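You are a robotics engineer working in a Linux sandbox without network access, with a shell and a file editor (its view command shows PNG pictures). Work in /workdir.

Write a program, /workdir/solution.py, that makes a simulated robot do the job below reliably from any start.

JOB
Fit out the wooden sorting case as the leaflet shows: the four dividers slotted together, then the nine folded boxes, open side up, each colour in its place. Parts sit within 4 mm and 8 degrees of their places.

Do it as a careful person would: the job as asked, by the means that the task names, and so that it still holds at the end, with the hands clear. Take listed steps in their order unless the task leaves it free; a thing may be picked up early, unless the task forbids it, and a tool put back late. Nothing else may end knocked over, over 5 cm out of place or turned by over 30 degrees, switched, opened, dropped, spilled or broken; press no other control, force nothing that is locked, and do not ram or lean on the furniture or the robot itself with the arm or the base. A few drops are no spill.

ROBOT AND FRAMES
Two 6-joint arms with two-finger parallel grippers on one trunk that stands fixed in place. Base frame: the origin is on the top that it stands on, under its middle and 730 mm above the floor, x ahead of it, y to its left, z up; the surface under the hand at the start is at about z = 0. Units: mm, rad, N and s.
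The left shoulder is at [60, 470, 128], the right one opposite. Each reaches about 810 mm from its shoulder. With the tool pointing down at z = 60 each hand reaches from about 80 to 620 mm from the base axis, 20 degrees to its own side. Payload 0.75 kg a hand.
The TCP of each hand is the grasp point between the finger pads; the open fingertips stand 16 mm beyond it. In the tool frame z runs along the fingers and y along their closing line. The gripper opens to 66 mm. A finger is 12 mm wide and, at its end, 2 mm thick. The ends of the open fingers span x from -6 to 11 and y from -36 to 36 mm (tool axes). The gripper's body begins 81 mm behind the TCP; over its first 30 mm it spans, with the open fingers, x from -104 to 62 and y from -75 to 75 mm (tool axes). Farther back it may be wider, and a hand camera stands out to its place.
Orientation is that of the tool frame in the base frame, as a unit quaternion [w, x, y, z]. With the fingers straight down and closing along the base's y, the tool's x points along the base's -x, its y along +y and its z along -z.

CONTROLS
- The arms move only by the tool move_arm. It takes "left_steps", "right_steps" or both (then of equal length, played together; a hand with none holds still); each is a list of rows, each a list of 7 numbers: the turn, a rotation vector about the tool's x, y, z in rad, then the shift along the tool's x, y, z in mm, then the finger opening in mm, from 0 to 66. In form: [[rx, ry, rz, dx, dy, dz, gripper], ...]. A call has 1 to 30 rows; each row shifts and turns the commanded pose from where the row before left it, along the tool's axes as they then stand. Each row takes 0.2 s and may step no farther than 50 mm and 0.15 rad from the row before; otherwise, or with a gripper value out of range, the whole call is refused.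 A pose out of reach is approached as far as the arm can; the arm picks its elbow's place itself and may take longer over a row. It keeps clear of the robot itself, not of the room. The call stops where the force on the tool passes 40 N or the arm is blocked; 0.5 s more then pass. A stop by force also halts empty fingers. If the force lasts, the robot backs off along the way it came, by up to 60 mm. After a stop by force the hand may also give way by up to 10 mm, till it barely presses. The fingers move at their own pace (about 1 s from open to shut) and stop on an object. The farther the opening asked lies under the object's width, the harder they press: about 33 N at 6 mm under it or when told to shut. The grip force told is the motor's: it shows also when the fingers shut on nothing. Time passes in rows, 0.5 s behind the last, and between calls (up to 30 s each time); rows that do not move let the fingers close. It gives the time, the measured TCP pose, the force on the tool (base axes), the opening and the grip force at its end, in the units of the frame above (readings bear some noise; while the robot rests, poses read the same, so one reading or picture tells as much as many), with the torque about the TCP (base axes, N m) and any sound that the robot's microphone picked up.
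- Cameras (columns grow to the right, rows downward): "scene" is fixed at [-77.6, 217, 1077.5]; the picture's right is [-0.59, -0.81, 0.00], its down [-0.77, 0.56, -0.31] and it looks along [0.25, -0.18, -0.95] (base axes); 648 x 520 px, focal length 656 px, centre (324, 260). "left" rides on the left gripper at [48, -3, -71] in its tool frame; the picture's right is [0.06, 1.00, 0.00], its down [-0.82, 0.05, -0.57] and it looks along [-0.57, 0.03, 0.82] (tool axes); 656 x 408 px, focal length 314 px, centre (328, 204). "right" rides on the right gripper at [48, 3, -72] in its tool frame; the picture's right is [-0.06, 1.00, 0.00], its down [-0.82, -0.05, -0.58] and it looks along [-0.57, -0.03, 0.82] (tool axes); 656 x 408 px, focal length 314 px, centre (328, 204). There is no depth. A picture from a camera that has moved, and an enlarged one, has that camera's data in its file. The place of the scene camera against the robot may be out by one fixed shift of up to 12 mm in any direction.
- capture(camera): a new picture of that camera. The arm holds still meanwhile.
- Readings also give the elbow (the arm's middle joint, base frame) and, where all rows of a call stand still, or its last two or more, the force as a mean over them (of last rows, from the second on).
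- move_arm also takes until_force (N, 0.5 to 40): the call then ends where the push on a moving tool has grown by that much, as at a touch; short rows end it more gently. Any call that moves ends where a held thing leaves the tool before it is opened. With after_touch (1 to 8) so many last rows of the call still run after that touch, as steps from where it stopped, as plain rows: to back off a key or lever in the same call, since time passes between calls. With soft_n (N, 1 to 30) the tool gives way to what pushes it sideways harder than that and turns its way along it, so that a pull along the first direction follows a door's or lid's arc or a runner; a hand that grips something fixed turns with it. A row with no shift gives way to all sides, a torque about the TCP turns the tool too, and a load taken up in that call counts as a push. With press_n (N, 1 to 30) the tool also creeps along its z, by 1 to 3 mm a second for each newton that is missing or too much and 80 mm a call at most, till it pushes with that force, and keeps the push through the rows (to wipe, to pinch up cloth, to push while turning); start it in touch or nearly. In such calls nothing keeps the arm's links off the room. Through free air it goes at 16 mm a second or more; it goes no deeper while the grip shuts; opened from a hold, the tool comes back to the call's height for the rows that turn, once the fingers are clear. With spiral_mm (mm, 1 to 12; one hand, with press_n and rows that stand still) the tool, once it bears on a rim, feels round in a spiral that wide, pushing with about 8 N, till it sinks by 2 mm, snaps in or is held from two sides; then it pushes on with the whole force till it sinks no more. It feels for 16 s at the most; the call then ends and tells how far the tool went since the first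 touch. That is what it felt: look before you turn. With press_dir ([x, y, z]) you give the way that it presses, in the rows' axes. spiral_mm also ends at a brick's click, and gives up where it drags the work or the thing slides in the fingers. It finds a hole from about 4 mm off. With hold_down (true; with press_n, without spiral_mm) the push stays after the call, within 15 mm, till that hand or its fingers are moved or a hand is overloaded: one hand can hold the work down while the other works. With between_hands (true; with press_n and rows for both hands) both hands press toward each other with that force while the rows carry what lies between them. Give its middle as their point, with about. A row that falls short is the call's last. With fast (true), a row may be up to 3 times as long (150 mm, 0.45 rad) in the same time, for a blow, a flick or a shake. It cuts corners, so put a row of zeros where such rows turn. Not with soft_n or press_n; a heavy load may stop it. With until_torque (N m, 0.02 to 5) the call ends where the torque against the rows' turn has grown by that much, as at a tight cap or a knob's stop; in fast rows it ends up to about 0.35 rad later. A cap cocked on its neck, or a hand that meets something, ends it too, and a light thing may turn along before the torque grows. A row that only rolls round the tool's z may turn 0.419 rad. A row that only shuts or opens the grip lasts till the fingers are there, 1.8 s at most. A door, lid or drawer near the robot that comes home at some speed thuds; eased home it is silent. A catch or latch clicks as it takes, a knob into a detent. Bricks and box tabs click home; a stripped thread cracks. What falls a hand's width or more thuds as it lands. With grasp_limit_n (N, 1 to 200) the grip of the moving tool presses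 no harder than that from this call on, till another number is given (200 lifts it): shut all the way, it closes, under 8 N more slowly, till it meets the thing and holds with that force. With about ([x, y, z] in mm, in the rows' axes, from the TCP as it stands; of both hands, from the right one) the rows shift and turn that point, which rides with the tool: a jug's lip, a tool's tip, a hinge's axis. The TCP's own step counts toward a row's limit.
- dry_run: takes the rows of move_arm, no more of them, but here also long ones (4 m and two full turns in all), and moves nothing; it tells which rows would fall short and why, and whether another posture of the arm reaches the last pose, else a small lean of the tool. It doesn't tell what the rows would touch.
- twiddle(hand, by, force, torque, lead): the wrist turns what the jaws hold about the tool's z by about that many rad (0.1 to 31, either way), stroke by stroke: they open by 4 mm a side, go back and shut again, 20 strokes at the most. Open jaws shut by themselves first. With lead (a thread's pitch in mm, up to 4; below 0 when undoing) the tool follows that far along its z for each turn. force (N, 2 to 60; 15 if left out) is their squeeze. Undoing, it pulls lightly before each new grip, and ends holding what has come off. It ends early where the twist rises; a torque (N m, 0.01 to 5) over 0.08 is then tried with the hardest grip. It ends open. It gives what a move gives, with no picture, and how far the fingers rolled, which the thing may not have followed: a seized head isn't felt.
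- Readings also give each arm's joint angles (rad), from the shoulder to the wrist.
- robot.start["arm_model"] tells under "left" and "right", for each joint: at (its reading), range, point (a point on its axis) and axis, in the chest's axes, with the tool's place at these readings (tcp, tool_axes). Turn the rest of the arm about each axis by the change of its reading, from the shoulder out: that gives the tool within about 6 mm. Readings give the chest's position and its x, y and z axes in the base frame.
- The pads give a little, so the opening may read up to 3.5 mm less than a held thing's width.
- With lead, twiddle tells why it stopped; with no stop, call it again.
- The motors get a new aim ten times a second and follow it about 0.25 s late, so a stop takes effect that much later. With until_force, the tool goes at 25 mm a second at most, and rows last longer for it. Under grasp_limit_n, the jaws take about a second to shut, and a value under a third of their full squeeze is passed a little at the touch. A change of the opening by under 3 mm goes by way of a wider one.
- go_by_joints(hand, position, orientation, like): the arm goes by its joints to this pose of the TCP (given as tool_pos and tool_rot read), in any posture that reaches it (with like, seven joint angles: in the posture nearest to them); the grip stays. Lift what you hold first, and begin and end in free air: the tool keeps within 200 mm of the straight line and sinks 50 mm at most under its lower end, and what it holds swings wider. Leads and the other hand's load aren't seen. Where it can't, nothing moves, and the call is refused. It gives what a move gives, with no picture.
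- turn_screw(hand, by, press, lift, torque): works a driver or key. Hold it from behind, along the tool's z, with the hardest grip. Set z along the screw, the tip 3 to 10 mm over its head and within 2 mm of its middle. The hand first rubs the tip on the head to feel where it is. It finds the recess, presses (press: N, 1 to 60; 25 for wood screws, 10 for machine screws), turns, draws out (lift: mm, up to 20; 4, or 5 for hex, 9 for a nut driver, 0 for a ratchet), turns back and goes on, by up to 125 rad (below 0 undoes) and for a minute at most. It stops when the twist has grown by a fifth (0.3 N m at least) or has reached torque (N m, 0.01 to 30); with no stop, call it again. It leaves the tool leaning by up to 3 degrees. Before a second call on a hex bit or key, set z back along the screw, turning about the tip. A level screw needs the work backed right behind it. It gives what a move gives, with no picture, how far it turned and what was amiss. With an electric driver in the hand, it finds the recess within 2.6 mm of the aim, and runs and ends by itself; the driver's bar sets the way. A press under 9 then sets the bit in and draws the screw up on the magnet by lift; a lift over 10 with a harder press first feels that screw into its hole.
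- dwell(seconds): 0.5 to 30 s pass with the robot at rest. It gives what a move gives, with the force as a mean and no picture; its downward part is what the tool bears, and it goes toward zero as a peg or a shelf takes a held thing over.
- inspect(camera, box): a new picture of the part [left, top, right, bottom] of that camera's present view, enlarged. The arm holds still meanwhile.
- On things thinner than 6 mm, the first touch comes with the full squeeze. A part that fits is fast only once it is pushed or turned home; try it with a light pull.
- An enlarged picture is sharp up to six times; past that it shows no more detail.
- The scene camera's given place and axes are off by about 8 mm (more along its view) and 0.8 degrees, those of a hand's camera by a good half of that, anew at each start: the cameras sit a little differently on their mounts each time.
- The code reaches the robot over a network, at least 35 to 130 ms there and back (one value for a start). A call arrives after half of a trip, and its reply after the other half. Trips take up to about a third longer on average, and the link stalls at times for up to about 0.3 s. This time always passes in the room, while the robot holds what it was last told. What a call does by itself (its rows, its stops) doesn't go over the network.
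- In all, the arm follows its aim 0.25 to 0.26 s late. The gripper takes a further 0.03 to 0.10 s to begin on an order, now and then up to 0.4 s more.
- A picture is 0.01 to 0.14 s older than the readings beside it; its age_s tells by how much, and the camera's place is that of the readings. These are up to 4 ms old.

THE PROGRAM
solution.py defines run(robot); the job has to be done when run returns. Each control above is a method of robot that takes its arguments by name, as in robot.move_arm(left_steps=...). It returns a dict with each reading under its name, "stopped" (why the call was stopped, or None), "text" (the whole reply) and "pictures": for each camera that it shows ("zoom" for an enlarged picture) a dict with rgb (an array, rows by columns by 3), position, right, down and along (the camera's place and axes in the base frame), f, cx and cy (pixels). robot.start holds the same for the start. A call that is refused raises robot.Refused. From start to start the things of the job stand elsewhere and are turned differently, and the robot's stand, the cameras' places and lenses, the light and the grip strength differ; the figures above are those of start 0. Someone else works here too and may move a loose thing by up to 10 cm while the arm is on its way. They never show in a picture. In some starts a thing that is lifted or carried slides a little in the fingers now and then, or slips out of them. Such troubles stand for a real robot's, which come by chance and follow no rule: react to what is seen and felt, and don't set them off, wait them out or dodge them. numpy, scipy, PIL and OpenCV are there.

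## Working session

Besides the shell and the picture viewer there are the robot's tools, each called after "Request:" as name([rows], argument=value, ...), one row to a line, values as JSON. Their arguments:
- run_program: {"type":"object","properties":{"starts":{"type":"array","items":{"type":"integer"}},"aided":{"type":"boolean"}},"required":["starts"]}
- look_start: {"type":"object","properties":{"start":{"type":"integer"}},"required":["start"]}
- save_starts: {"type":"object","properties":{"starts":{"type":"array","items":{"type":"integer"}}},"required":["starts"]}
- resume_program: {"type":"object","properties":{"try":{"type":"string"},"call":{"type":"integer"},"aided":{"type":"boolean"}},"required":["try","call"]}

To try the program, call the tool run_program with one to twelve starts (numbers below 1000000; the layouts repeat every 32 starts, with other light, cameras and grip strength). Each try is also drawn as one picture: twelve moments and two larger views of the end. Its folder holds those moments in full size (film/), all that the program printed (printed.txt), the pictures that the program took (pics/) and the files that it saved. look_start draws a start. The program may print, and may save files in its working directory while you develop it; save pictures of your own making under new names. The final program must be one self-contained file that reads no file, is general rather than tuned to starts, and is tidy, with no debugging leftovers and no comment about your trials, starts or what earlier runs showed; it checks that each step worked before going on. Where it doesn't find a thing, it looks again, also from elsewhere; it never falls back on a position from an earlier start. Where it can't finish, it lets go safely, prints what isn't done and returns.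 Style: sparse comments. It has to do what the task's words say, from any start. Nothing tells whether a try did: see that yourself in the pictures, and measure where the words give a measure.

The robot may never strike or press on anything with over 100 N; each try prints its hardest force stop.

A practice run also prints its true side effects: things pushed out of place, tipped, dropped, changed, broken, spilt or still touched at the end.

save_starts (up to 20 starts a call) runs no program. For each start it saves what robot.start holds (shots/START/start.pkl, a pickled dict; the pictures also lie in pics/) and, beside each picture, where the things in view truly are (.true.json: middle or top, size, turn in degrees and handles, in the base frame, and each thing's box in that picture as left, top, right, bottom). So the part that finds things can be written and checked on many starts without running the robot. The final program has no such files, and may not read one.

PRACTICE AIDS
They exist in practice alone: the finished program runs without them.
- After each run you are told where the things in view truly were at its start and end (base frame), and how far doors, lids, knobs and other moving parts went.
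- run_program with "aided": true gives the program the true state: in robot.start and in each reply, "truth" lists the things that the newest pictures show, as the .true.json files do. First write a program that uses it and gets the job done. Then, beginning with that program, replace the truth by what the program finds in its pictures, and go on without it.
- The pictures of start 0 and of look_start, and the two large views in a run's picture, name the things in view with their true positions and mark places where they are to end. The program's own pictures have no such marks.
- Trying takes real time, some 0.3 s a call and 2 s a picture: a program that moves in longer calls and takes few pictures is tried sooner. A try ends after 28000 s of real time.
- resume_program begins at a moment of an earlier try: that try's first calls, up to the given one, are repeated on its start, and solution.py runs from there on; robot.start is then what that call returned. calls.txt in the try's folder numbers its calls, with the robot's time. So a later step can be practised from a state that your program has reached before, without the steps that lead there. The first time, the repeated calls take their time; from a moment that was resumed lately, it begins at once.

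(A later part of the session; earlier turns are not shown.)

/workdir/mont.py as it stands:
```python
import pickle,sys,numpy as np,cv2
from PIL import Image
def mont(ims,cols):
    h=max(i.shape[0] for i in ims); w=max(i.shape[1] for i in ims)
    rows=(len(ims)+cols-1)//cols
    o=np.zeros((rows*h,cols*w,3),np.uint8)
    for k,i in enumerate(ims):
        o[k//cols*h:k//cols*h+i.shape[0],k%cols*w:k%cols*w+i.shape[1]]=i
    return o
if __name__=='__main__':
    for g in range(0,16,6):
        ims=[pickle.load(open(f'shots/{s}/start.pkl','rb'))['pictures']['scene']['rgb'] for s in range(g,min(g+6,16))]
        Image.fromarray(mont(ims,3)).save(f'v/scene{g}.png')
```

```bash
cd /workdir; python3 - <<'E'
from mont import *
for g in range(6,32,6):
    ims=[pickle.load(open(f'shots/{s}/start.pkl','rb'))['pictures']['scene']['rgb'] for s in range(g,min(g+6,32))]
    Image.fromarray(mont(ims,3)).save(f'v/scene{g}.png')
E
cat > solution.py <<'E'
import numpy as np, pickle
def run(robot):
    print([m for m in dir(robot) if not m.startswith('_')])
    print(robot.start.get('truth'))
    for b in ([0,0,320,230],[170,130,370,320],[80,270,260,400],[100,160,230,265],[340,100,480,220],[440,160,570,240]):
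        r=robot.inspect(camera='scene',box=b)
        print(r['text'], {k:(v if k!='rgb' else v.shape) for k,v in r['pictures']['zoom'].items()})
    for c,b in (('left',[220,70,470,140]),('left',[0,0,320,90]),('left',[350,0,600,80]),('right',[300,160,460,320]),('right',[200,0,330,100]),('left',[130,130,430,408])):
        r=robot.inspect(camera=c,box=b)
        print(r['text'], {k:(v if k!='rgb' else v.shape) for k,v in r['pictures']['zoom'].items()})
    print(r.keys(), r.get('truth'))
E
```

```text
(no output)
```

Request:
run_program(starts=[0], aided=true)

```text
start 0: the program ran to its end; ended at 1 s after 12 calls; force stops 0; side effects: none; picture: runs/004_start0/film.png
truly, at the start (base frame, mm): wooden sorting case middle [279.0, 82.0, 20.0], turned -90.0 degrees; dark divider middle [87.0, 161.0, 8.0], turned -96.0 degrees; dark divider middle [411.0, 220.0, 17.0], turned 92.0 degrees; white divider middle [239.0, 315.0, 17.0], turned -90.0 degrees; white divider middle [299.0, 343.0, 17.0], turned 63.0 degrees; red card cell middle [107.0, -33.0, 23.0], turned -49.0 degrees; orange card cell middle [205.0, -119.0, 23.0], turned -95.0 degrees; yellow card cell middle [245.0, -374.0, 14.0], turned -10.0 degrees; green card cell middle [220.0, -243.0, 23.0], turned -109.0 degrees; teal card cell middle [98.0, -226.0, 21.0], turned 136.0 degrees; blue card cell middle [49.0, -317.0, 14.0], turned -82.0 degrees; purple card cell middle [319.0, -154.0, 23.0], turned -80.0 degrees; pink card cell middle [113.0, -113.0, 23.0], turned -93.0 degrees; white card cell middle [367.0, -363.0, 14.0], turned 142.0 degrees; sorting case leaflet middle [538.0, 70.0, 142.0], turned -90.0 degrees; sorting case board middle [372.0, 70.0, 8.0],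 turned -90.0 degrees
truly, at the end (base frame, mm): wooden sorting case middle [279.0, 82.0, 20.0], turned -90.0 degrees; dark divider middle [87.0, 161.0, 8.0], turned -96.0 degrees; dark divider middle [411.0, 220.0, 17.0], turned 92.0 degrees; white divider middle [239.0, 315.0, 17.0], turned -90.0 degrees; white divider middle [299.0, 343.0, 17.0], turned 63.0 degrees; red card cell middle [107.0, -33.0, 23.0], turned -49.0 degrees; orange card cell middle [205.0, -119.0, 23.0], turned -95.0 degrees; yellow card cell middle [245.0, -374.0, 14.0], turned -10.0 degrees; green card cell middle [220.0, -243.0, 23.0], turned -109.0 degrees; teal card cell middle [98.0, -226.0, 21.0], turned 136.0 degrees; blue card cell middle [49.0, -317.0, 14.0], turned -82.0 degrees; purple card cell middle [319.0, -154.0, 23.0], turned -80.0 degrees; pink card cell middle [113.0, -113.0, 23.0], turned -93.0 degrees; white card cell middle [367.0, -363.0, 14.0], turned 142.0 degrees; sorting case leaflet middle [538.0, 70.0, 142.0], turned -90.0 degrees; sorting case board middle [372.0, 70.0, 8.0], turned -90.0 degrees
, 0.5675]), 'along': array([ 0.5661,  0.0411, -0.8233]), 'f': 460.6, 'cx': 398.4, 'cy': 108.6, 'age_s': 0.024, 'rgb': (408, 656, 3)}
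dict_keys(['stopped', 'text', '1.47 times; it has an f, cx and cy of its own', 'truth', 'pictures']) [{'name': 'wooden sorting case', 'centre': [279.0, 82.0, 20.0], 'size': [200.0, 200.0, 22.0], 'yaw': -90.0, 'tilt': 0, 'foot_top_z': [9.0, 31.0]}, {'name': 'dark divider', 'centre': [87.0, 161.0, 8.0], 'size': [193.0, 4.0, 16.0], 'yaw': -96.0, 'tilt': 0, 'foot_top_z': [0.0, 16.0]}, {'name': 'dark divider', 'centre': [411.0, 220.0, 17.0], 'size': [193.0, 4.0, 16.0], 'yaw': 92.0, 'tilt': 0, 'foot_top_z': [9.0, 25.0]}, {'name': 'white divider', 'centre': [239.0, 315.0, 17.0], 'size': [187.0, 4.0, 16.0], 'yaw': -90.0, 'tilt': 0, 'foot_top_z': [9.0, 25.0]}, {'name': 'white divider', 'centre': [299.0, 343.0, 17.0], 'size': [187.0, 4.0, 16.0], 'yaw': 63.0, 'tilt': 0, 'foot_top_z': [9.0, 25.0]}, {'name': 'red card cell', 'centre': [107.0, -33.0, 23.0], 'size': [53.0, 53.0, 27.0], 'yaw': -49.0, 'tilt': 0, 'foot_top_z': [9.0, 36.0]}, {'name': 'orange card cell', 'centre': [205.0, -119.0, 23.0], 'size': [53.0, 53.0, 27.0], 'yaw': -95.0, 'tilt': 0, 'foot_top_z': [9.0, 36.0]}, {'name': 'yellow card cell', 'centre': [245.0, -374.0, 14.0], 'size': [53.0, 53.0, 27.0], 'yaw': -10.0, 'tilt': 0, 'foot_top_z': [0.0, 27.0]}, {'name': 'green card cell', 'centre': [220.0, -243.0, 23.0], 'size': [53.0, 53.0, 27.0], 'yaw': -109.0, 'tilt': 0, 'foot_top_z': [9.0, 36.0]}, {'name': 'teal card cell', 'centre': [98.0, -226.0, 21.0], 'size': [53.0, 53.0, 27.0], 'yaw': 136.0, 'tilt': 13, 'foot_top_z': [0.0, 43.0]}, {'name': 'blue card cell', 'centre': [49.0, -317.0, 14.0], 'size': [53.0, 53.0, 27.0], 'yaw': -82.0, 'tilt': 0, 'foot_top_z': [0.0, 27.0]}, {'name': 'purple card cell', 'centre': [319.0, -154.0, 23.0], 'size': [53.0, 53.0, 27.0], 'yaw': -80.0, 'tilt': 0, 'foot_top_z': [9.0, 36.0]}, {'name': 'pink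 card cell', 'centre': [113.0, -113.0, 23.0], 'size': [53.0, 53.0, 27.0], 'yaw': -93.0, 'tilt': 0, 'foot_top_z': [9.0, 36.0]}, {'name': 'white card cell', 'centre': [367.0, -363.0, 14.0], 'size': [53.0, 53.0, 27.0], 'yaw': 142.0, 'tilt': 0, 'foot_top_z': [0.0, 27.0]}, {'name': 'sorting case leaflet', 'centre': [538.0, 70.0, 142.0], 'size': [420.0, 193.0, 265.0], 'yaw': -90.0, 'tilt': 0, 'foot_top_z': [9.0, 274.0]}, {'name': 'sorting case board', 'centre': [372.0, 70.0, 8.0], 'size': [710.0, 535.0, 15.0], 'yaw': -90.0, 'tilt': 0, 'foot_top_z': [0.0, 15.0]}]
```

```bash
cd /workdir; ls -R runs/004_start0; head -c 3000 runs/004_start0/printed.txt; cat runs/004_start0/calls.txt
```

```text
runs/004_start0:
calls.txt
film
film.png
pics
printed.txt
solution.py

runs/004_start0/film:
00_0s.png
01_0s.png
02_0s.png
03_0s.png
04_0s.png
05_0s.png
06_1s.png
07_1s.png
08_1s.png
09_1s.png
10_1s.png
11_1s.png

runs/004_start0/pics:
000_left.json
000_left.png
000_right.json
000_right.png
000_scene.json
000_scene.png
001_zoom.json
001_zoom.png
002_zoom.json
002_zoom.png
003_zoom.json
003_zoom.png
004_zoom.json
004_zoom.png
005_zoom.json
005_zoom.png
006_zoom.json
006_zoom.png
007_zoom.json
007_zoom.png
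008_zoom.json
008_zoom.png
009_zoom.json
009_zoom.png
010_zoom.json
010_zoom.png
011_zoom.json
011_zoom.png
012_zoom.json
012_zoom.png
['Refused', 'start']
[{'name': 'wooden sorting case', 'centre': [279.0, 82.0, 20.0], 'size': [200.0, 200.0, 22.0], 'yaw': -90.0, 'tilt': 0, 'foot_top_z': [9.0, 31.0]}, {'name': 'dark divider', 'centre': [87.0, 161.0, 8.0], 'size': [193.0, 4.0, 16.0], 'yaw': -96.0, 'tilt': 0, 'foot_top_z': [0.0, 16.0]}, {'name': 'dark divider', 'centre': [411.0, 220.0, 17.0], 'size': [193.0, 4.0, 16.0], 'yaw': 92.0, 'tilt': 0, 'foot_top_z': [9.0, 25.0]}, {'name': 'white divider', 'centre': [239.0, 315.0, 17.0], 'size': [187.0, 4.0, 16.0], 'yaw': -90.0, 'tilt': 0, 'foot_top_z': [9.0, 25.0]}, {'name': 'white divider', 'centre': [299.0, 343.0, 17.0], 'size': [187.0, 4.0, 16.0], 'yaw': 63.0, 'tilt': 0, 'foot_top_z': [9.0, 25.0]}, {'name': 'red card cell', 'centre': [107.0, -33.0, 23.0], 'size': [53.0, 53.0, 27.0], 'yaw': -49.0, 'tilt': 0, 'foot_top_z': [9.0, 36.0]}, {'name': 'orange card cell', 'centre': [205.0, -119.0, 23.0], 'size': [53.0, 53.0, 27.0], 'yaw': -95.0, 'tilt': 0, 'foot_top_z': [9.0, 36.0]}, {'name': 'yellow card cell', 'centre': [245.0, -374.0, 14.0], 'size': [53.0, 53.0, 27.0], 'yaw': -10.0, 'tilt': 0, 'foot_top_z': [0.0, 27.0]}, {'name': 'green card cell', 'centre': [220.0, -243.0, 23.0], 'size': [53.0, 53.0, 27.0], 'yaw': -109.0, 'tilt': 0, 'foot_top_z': [9.0, 36.0]}, {'name': 'teal card cell', 'centre': [98.0, -226.0, 21.0], 'size': [53.0, 53.0, 27.0], 'yaw': 136.0, 'tilt': 13, 'foot_top_z': [0.0, 43.0]}, {'name': 'blue card cell', 'centre': [49.0, -317.0, 14.0], 'size': [53.0, 53.0, 27.0], 'yaw': -82.0, 'tilt': 0, 'foot_top_z': [0.0, 27.0]}, {'name': 'purple card cell', 'centre': [319.0, -154.0, 23.0], 'size': [53.0, 53.0, 27.0], 'yaw': -80.0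, 'tilt': 0, 'foot_top_z': [9.0, 36.0]}, {'name': 'pink card cell', 'centre': [113.0, -113.0, 23.0], 'size': [53.0, 53.0, 27.0], 'yaw': -93.0, 'tilt': 0, 'foot_top_z': [9.0, 36.0]}, {'name': 'white card cell', 'centre': [367.0, -363.0, 14.0], 'size': [53.0, 53.0, 27.0], 'yaw': 142.0, 'tilt': 0, 'foot_top_z': [0.0, 27.0]}, {'name': 'sorting case leaflet', 'centre': [538.0, 70.0, 142.0], 'size': [420.0, 193.0, 265.0], 'yaw': -90.0, 'tilt': 0, 'foot_top_z': [9.0, 274.0]}, {'name': 'sorting case board', 'centre': [372.0, 70.0, 8.0], 'size': [710.0, 535.0, 15.0], 'yaw': -90.0, 'tilt': 0, 'foot_top_z': [0.0, 15.0]}]
2.02 times; it has an f, cx and cy of its own {'position': array([ -77.6,  217. , 1077.5]), 'right': array([-0.5915, -0.8063,  0.    ]), 'down': array([-0.7678,  0.5632, -0.3053]), 'along': array([ 0.2462, -0.1806, -0.9522]), 'f': 1329.0, 'cx': 656.1, 'cy': 526.5, 'age_s': 0.07, 'rgb': (520, 648, 3)}
2.74 times; it has an f, cx and cy of its own {'position': array([ -77.6,  217. , 1077.5]), 'right': array([-0.5915, -0.8063,  0.    ]), 'down': array([-0.7678,  0.5632, -0.3053]), 'along': array([ 0.2462, -0.1806, -0.9522]), 'f': 1796.2, 'cx': 471.8, 'cy': 355.8, 'age_s': 0.074, 'rgb': (520, 648, 3)}
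3.60 times; it has an f, cx and cy of its own {'position': array([ -77.6,  217. , 1077.5]), 'right': array([1 0.1 s inspect
2 0.1 s inspect
3 0.2 s inspect
4 0.3 s inspect
5 0.4 s inspect
6 0.5 s inspect
7 0.5 s inspect
8 0.6 s inspect
9 0.7 s inspect
10 0.8 s inspect
11 0.8 s inspect
12 0.9 s inspect
```

View /workdir/runs/004_start0/film.png

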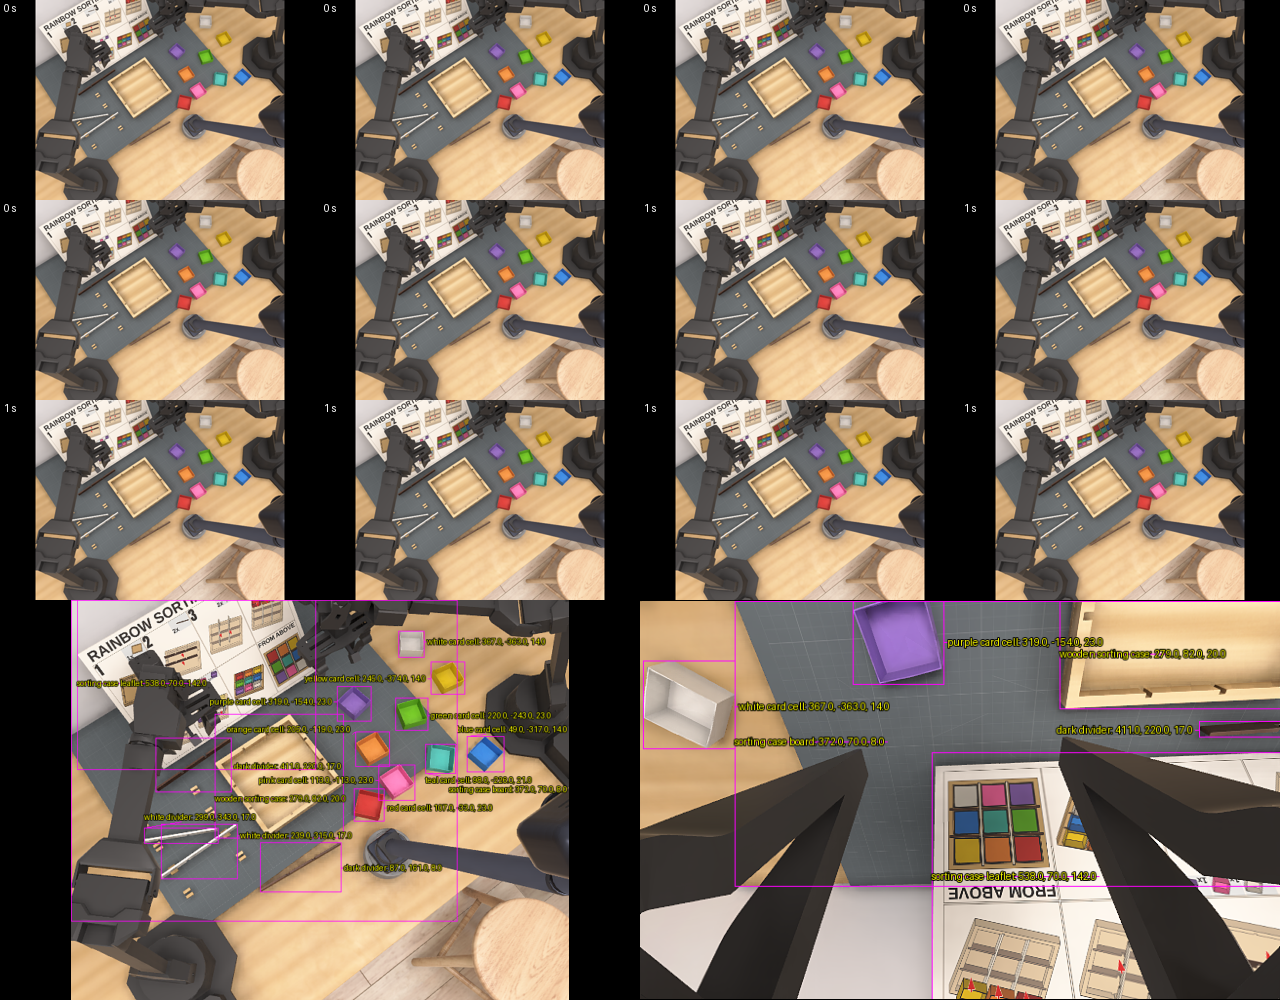

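```bash
cd /workdir; cat > m.py <<'E'
import sys
from mont import *
out,cols=sys.argv[1],int(sys.argv[2])
Image.fromarray(mont([np.array(Image.open(f).convert('RGB')) for f in sys.argv[3:]],cols)).save(out)
E
python3 m.py v/a.png 3 runs/004_start0/pics/00[1-6]_zoom.png; python3 m.py v/b.png 3 runs/004_start0/pics/00[7-9]_zoom.png runs/004_start0/pics/01?_zoom.png
```

```text
(no output)
```

View /workdir/v/a.png

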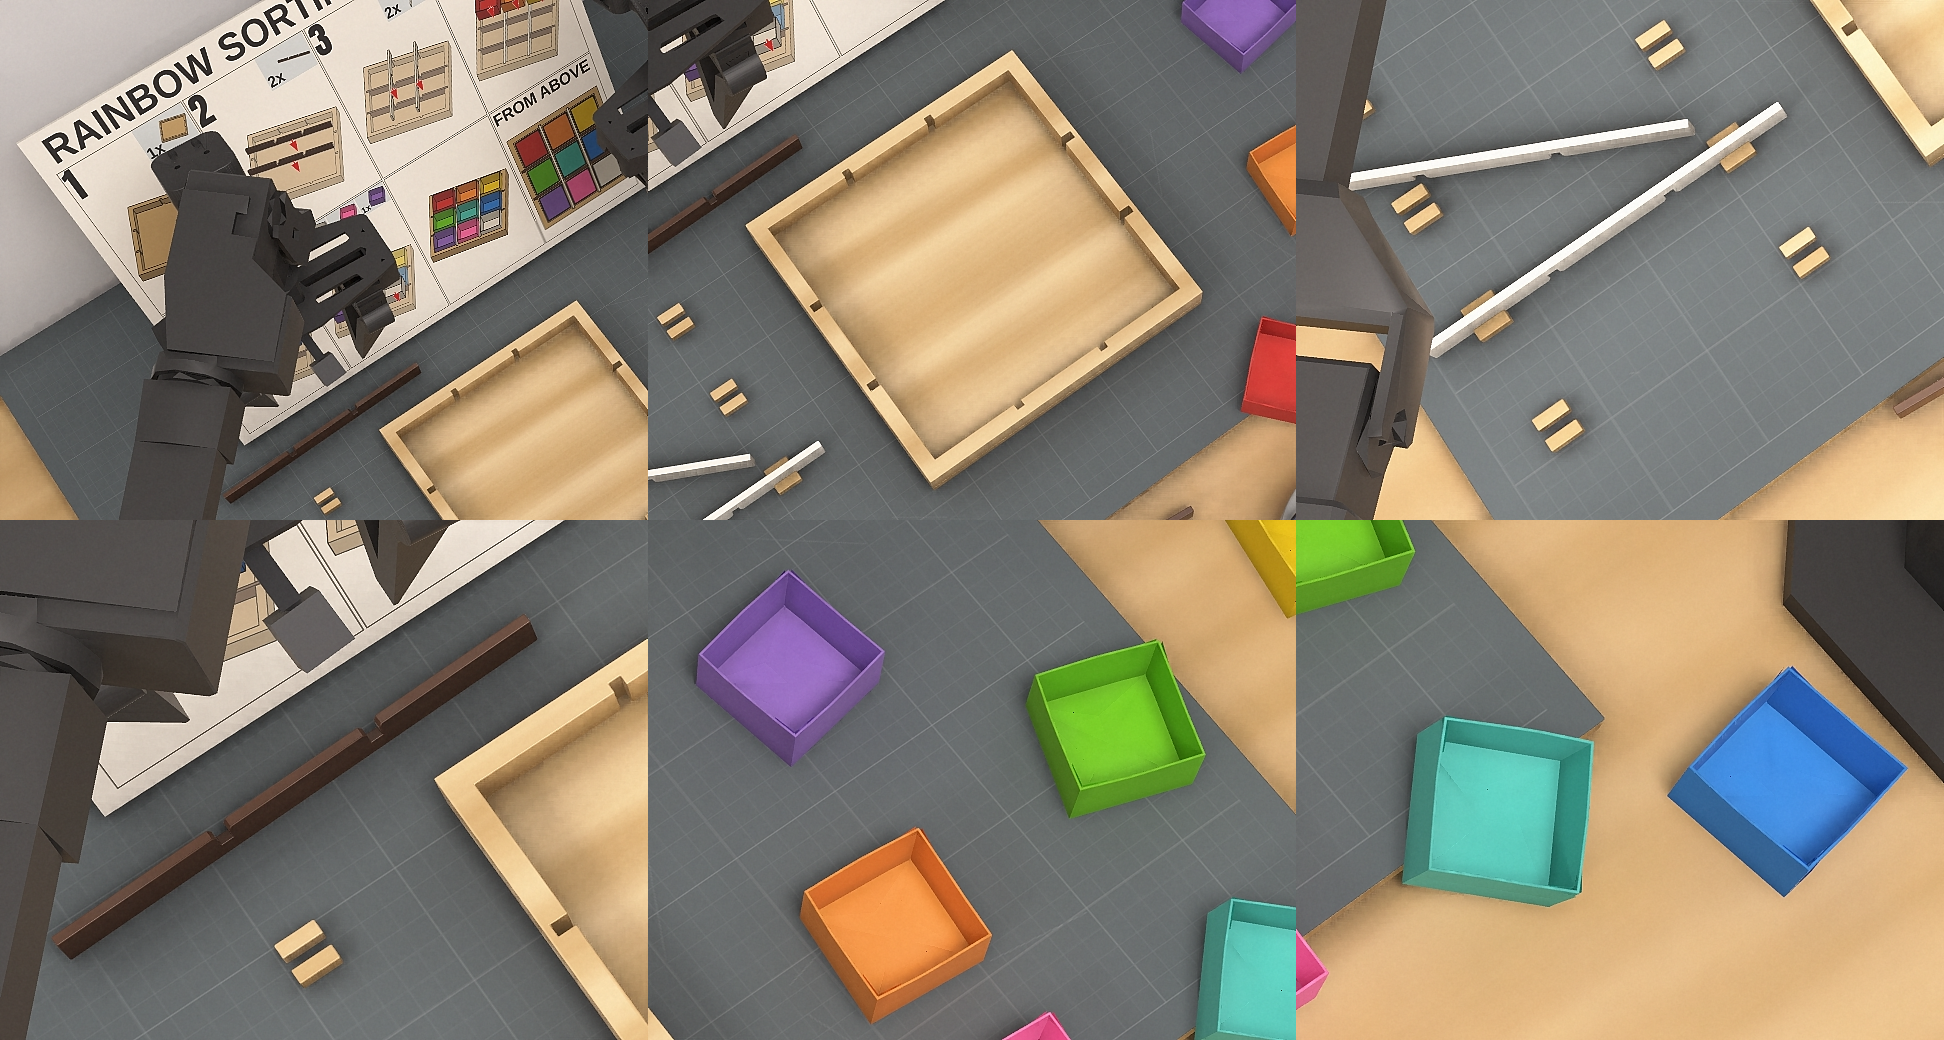

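View /workdir/v/b.png

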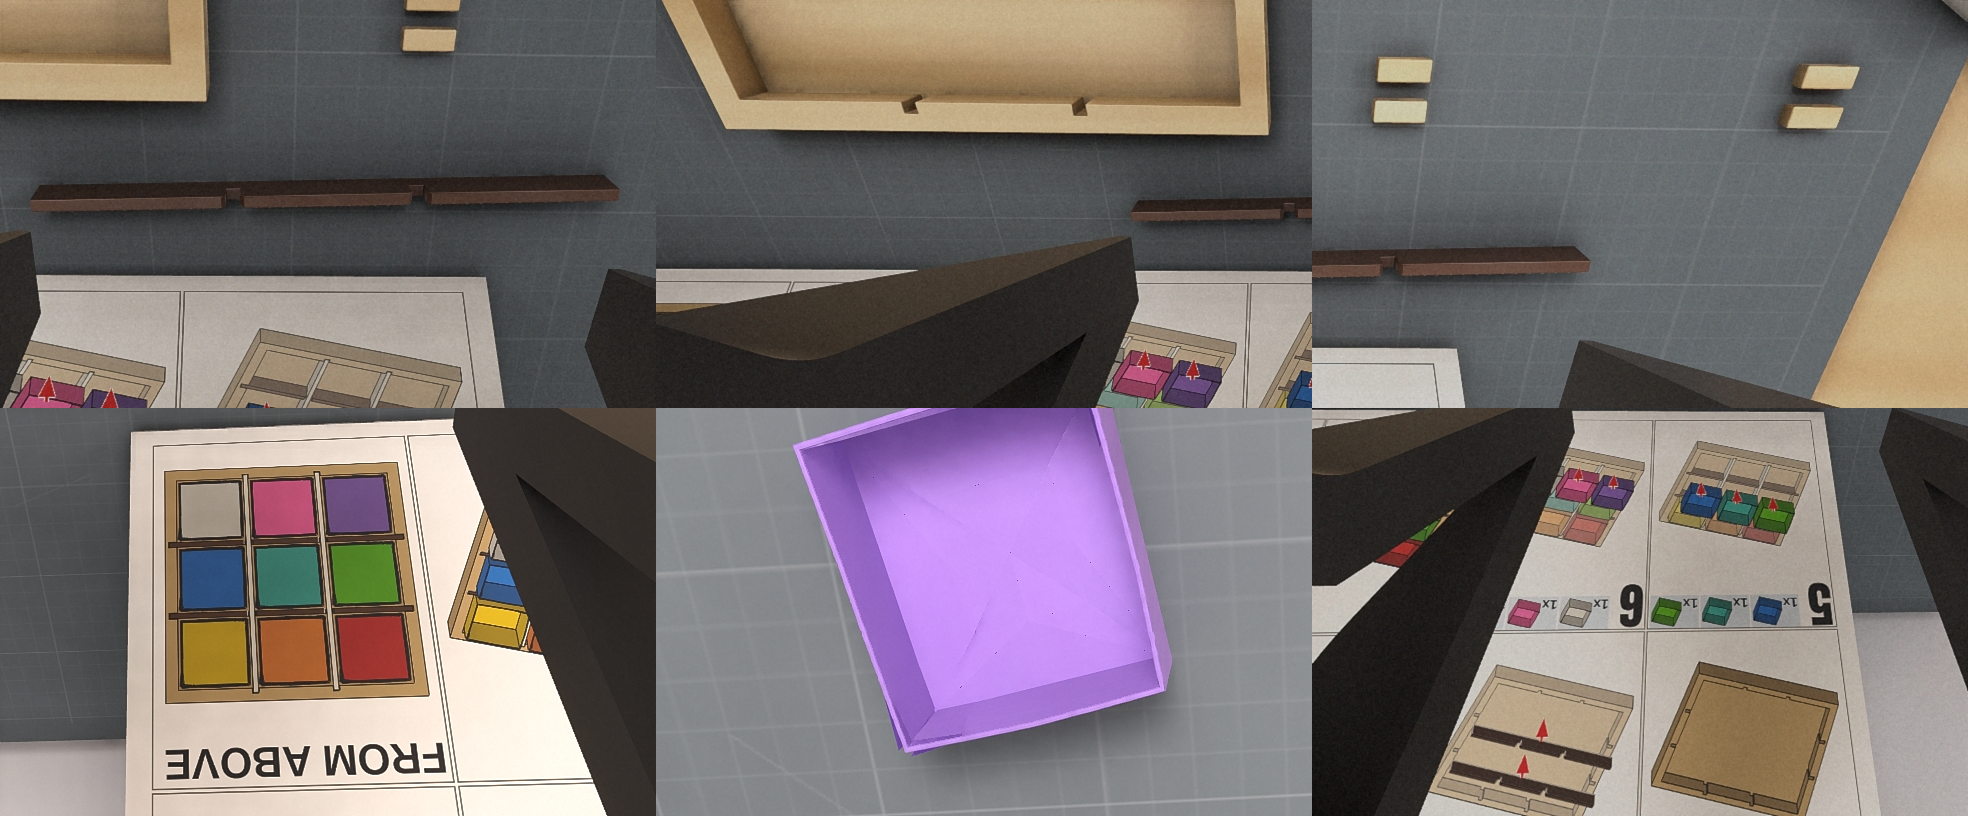

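```bash
cd /workdir; mkdir -p ex; cat > ex/base.py <<'E'
import numpy as np, pickle, time
from scipy.spatial.transform import Rotation as Rot
np.set_printoptions(precision=2,suppress=True,linewidth=200)
def q2R(q): return Rot.from_quat([q[1],q[2],q[3],q[0]]).as_matrix()
def rv(v): return Rot.from_rotvec(v).as_matrix()
def lg(R): return Rot.from_matrix(R).as_rotvec()
DOWN=np.diag([-1.,1,-1])
def down(yaw=0,pitch=0,roll=0): return rv([0,0,np.radians(yaw)])@DOWN@rv([0,np.radians(pitch),0])@rv([np.radians(roll),0,0])
LOG=[]
def slim(r):
    d={k:v for k,v in r.items() if k!='pictures'}
    d['pictures']={k:{a:b for a,b in v.items() if a!='rgb'} for k,v in r.get('pictures',{}).items()}
    return d
class A:
    def __init__(s,robot,side):
        s.r=robot;s.side=side;st=robot.start
        s.p=np.array(st[side+'_tool_pos'],float);s.R=q2R(st[side+'_tool_rot']);s.g=66;s.last=st
    def rows(s,p,R,g=None,step=40,rs=.12):
        if g is not None:s.g=g
        p=np.array(p,float)
        w=lg(s.R.T@R);n=int(max(1,np.ceil(np.linalg.norm(p-s.p)/step),np.ceil(np.linalg.norm(w)/rs)))
        d=(p-s.p)/n;rows=[]
        for i in range(n):
            rows.append([*map(float,w/n),*map(float,s.R.T@d),s.g]);s.R=s.R@rv(w/n);s.p=s.p+d
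        return rows
    def go(s,p,R,g=None,step=40,pad=0,tag='',**kw):
        rows=s.rows(p,R,g,step)+[[0,0,0,0,0,0,s.g]]*pad
        for i in range(0,len(rows),30):
            t=time.time()
            r=s.r.move_arm(**{s.side+'_steps':rows[i:i+30]},**kw)
        s.last=r
        LOG.append(dict(kind='move',side=s.side,p=s.p.copy(),R=s.R.copy(),g=s.g,r=slim(r),tag=tag,dt=time.time()-t))
        return r
    def meas(s): return np.array(s.last[s.side+'_tool_pos']),q2R(s.last[s.side+'_tool_rot'])
    def err(s):
        p,R=s.meas();return p-s.p,np.degrees(lg(R@s.R.T))
def save(): pickle.dump(LOG,open('log.pkl','wb'))
E
cat ex/base.py > solution.py; cat >> solution.py <<'E'
def run(robot):
    L=A(robot,'left');R=A(robot,'right')
    r=R.go([300,-300,260],down(0));print(r['text']);print(r.keys(),r['pictures'].keys(),LOG[-1]['dt']);print(R.err())
    r=L.go([300,150,200],down(0));print(L.err(),LOG[-1]['dt'])
    r=L.go([300,150,200],down(0));print(L.err(),LOG[-1]['dt'])
    t=time.time();r=robot.dwell(seconds=2);print(r['text'],time.time()-t)
    for ax in range(3):
        for d in [1]*8+[-1]*12+[1]*4:
            p=L.p.copy();p[ax]+=d
            r=L.go(p,L.R);print(ax,L.p,L.meas()[0],L.err()[1],r['left_joint angles'],r['left_wrist_force'],round(LOG[-1]['dt'],2),r['time'])
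    print(robot.dry_run(left_steps=[[0,0,0,0,-400,0,66]])['text'])
    save()
E
```

```text
(no output)
```

Request:
run_program(starts=[0])

```text
start 0: the program ran to its end; ended at 62 s after 77 calls; force stops 0; side effects: none; picture: runs/005_start0/film.png
truly, at the start (base frame, mm): wooden sorting case middle [279.0, 82.0, 20.0], turned -90.0 degrees; dark divider middle [87.0, 161.0, 8.0], turned -96.0 degrees; dark divider middle [411.0, 220.0, 17.0], turned 92.0 degrees; white divider middle [239.0, 315.0, 17.0], turned -90.0 degrees; white divider middle [299.0, 343.0, 17.0], turned 63.0 degrees; red card cell middle [107.0, -33.0, 23.0], turned -49.0 degrees; orange card cell middle [205.0, -119.0, 23.0], turned -95.0 degrees; yellow card cell middle [245.0, -374.0, 14.0], turned -10.0 degrees; green card cell middle [220.0, -243.0, 23.0], turned -109.0 degrees; teal card cell middle [98.0, -226.0, 21.0], turned 136.0 degrees; blue card cell middle [49.0, -317.0, 14.0], turned -82.0 degrees; purple card cell middle [319.0, -154.0, 23.0], turned -80.0 degrees; pink card cell middle [113.0, -113.0, 23.0], turned -93.0 degrees; white card cell middle [367.0, -363.0, 14.0], turned 142.0 degrees; sorting case leaflet middle [538.0, 70.0, 142.0], turned -90.0 degrees; sorting case board middle [372.0, 70.0, 8.0], turned -90.0 degrees
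truly, at the end (base frame, mm): wooden sorting case middle [279.0, 82.0, 20.0], turned -90.0 degrees; dark divider middle [87.0, 161.0, 8.0], turned -96.0 degrees; dark divider middle [411.0, 220.0, 17.0], turned 92.0 degrees; white divider middle [239.0, 315.0, 17.0], turned -90.0 degrees; white divider middle [299.0, 343.0, 17.0], turned 63.0 degrees; red card cell middle [107.0, -33.0, 23.0], turned -49.0 degrees; orange card cell middle [205.0, -119.0, 23.0], turned -95.0 degrees; yellow card cell middle [245.0, -374.0, 14.0], turned -10.0 degrees; green card cell middle [220.0, -243.0, 23.0], turned -109.0 degrees; teal card cell middle [98.0, -226.0, 21.0], turned 136.0 degrees; blue card cell middle [49.0, -317.0, 14.0], turned -82.0 degrees; purple card cell middle [319.0, -154.0, 23.0], turned -80.0 degrees; pink card cell middle [113.0, -113.0, 23.0], turned -93.0 degrees; white card cell middle [367.0, -363.0, 14.0], turned 142.0 degrees; sorting case board middle [372.0, 70.0, 8.0], turned -90.0 degrees; sorting case leaflet middle [538.0, 70.0, 142.0], turned -90.0 degrees
[ 0.34  0.23 -0.  ] [0.93, 0.143, 0.0, 1.473, 0.0, 1.534, 0.929] [-3.3, 3.2, -5.7] 0.79 48.8
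2 [300. 150. 208.] [299.2 149.5 204.9] [ 0.34  0.23 -0.  ] [0.93, 0.143, 0.0, 1.468, 0.0, 1.538, 0.929] [-4.1, 4.6, -5.9] 0.8 49.6
2 [300. 150. 207.] [299.3 149.4 205.1] [ 0.34  0.11 -0.  ] [0.93, 0.143, 0.0, 1.468, 0.0, 1.538, 0.929] [2.0, -2.2, 0.3] 1.71 50.4
2 [300. 150. 206.] [299.4 149.2 205.1] [ 0.34  0.11 -0.  ] [0.93, 0.143, 0.0, 1.468, 0.0, 1.536, 0.929] [3.9, -5.4, 2.1] 0.66 51.2
2 [300. 150. 205.] [299.7 148.8 204.8] [ 0.11 -0.   -0.  ] [0.93, 0.141, 0.0, 1.468, 0.0, 1.534, 0.929] [3.8, -6.1, 3.2] 0.66 51.9
2 [300. 150. 204.] [299.6 149.2 203.7] [ 0.23 -0.   -0.  ] [0.93, 0.141, 0.0, 1.473, 0.0, 1.529, 0.929] [4.7, -7.4, 3.6] 0.66 52.7
2 [300. 150. 203.] [299.9 148.9 203.4] [ 0.11 -0.11 -0.  ] [0.93, 0.141, 0.0, 1.475, -0.002, 1.525, 0.929] [3.6, -5.5, 4.6] 0.59 53.5
2 [300. 150. 202.] [299.9 149.1 202.4] [ 0.11 -0.   -0.  ] [0.93, 0.141, 0.0, 1.477, -0.002, 1.525, 0.929] [4.6, -7.0, 4.3] 0.6 54.3
2 [300. 150. 201.] [300.1 148.8 202.3] [ 0.11 -0.11 -0.  ] [0.93, 0.141, 0.0, 1.478, -0.002, 1.522, 0.929] [4.0, -5.9, 4.0] 0.61 55.0
2 [300. 150. 200.] [299.9 149.1 200.6] [ 0.11 -0.   -0.  ] [0.93, 0.141, 0.0, 1.484, -0.002, 1.518, 0.929] [3.6, -6.2, 3.6] 2.24 55.8
2 [300. 150. 199.] [300.2 148.7 200.4] [ 0.   -0.11  0.  ] [0.93, 0.141, 0.0, 1.484, -0.002, 1.515, 0.929] [2.7, -4.7, 4.7] 0.56 56.6
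2 [300. 150. 198.] [300.1 148.6 199.6] [ 0.   -0.11  0.  ] [0.93, 0.141, 0.0, 1.487, -0.002, 1.511, 0.929] [4.1, -5.8, 3.8] 0.64 57.4
2 [300. 150. 197.] [300.1 148.7 198.9] [ 0.   -0.11  0.  ] [0.93, 0.141, 0.0, 1.489, -0.002, 1.51, 0.929] [4.1, -5.2, 4.2] 0.6 58.1
2 [300. 150. 196.] [300.4 148.5 198.1] [-0.11 -0.23  0.  ] [0.93, 0.141, 0.0, 1.492, -0.002, 1.504, 0.929] [2.6, -3.5, 3.8] 0.52 58.9
2 [300. 150. 197.] [300.2 148.8 197.6] [-0.11 -0.23  0.  ] [0.93, 0.141, 0.0, 1.494, -0.002, 1.504, 0.929] [2.9, -5.0, 3.2] 0.5 59.7
2 [300. 150. 198.] [300.2 148.8 197.6] [-0.11 -0.23  0.  ] [0.93, 0.141, 0.0, 1.494, -0.002, 1.504, 0.929] [-1.0, 1.1, -0.9] 0.52 60.5
2 [300. 150. 199.] [300.  148.9 197.8] [ 0.   -0.11  0.  ] [0.93, 0.141, 0.0, 1.494, -0.002, 1.506, 0.929] [-0.7, -0.2, -1.3] 1.7 61.2
2 [300. 150. 200.] [299.1 150.1 197.6] [ 0.34  0.11 -0.  ] [0.93, 0.141, 0.0, 1.494, -0.002, 1.511, 0.929] [-2.4, 3.8, -4.3] 0.58 62.0
left hand would fall short: row 1 (row 1: the arm is stretched; short by 237.0 mm and 0.0 rad; no clear posture reaches the last pose from here)
```

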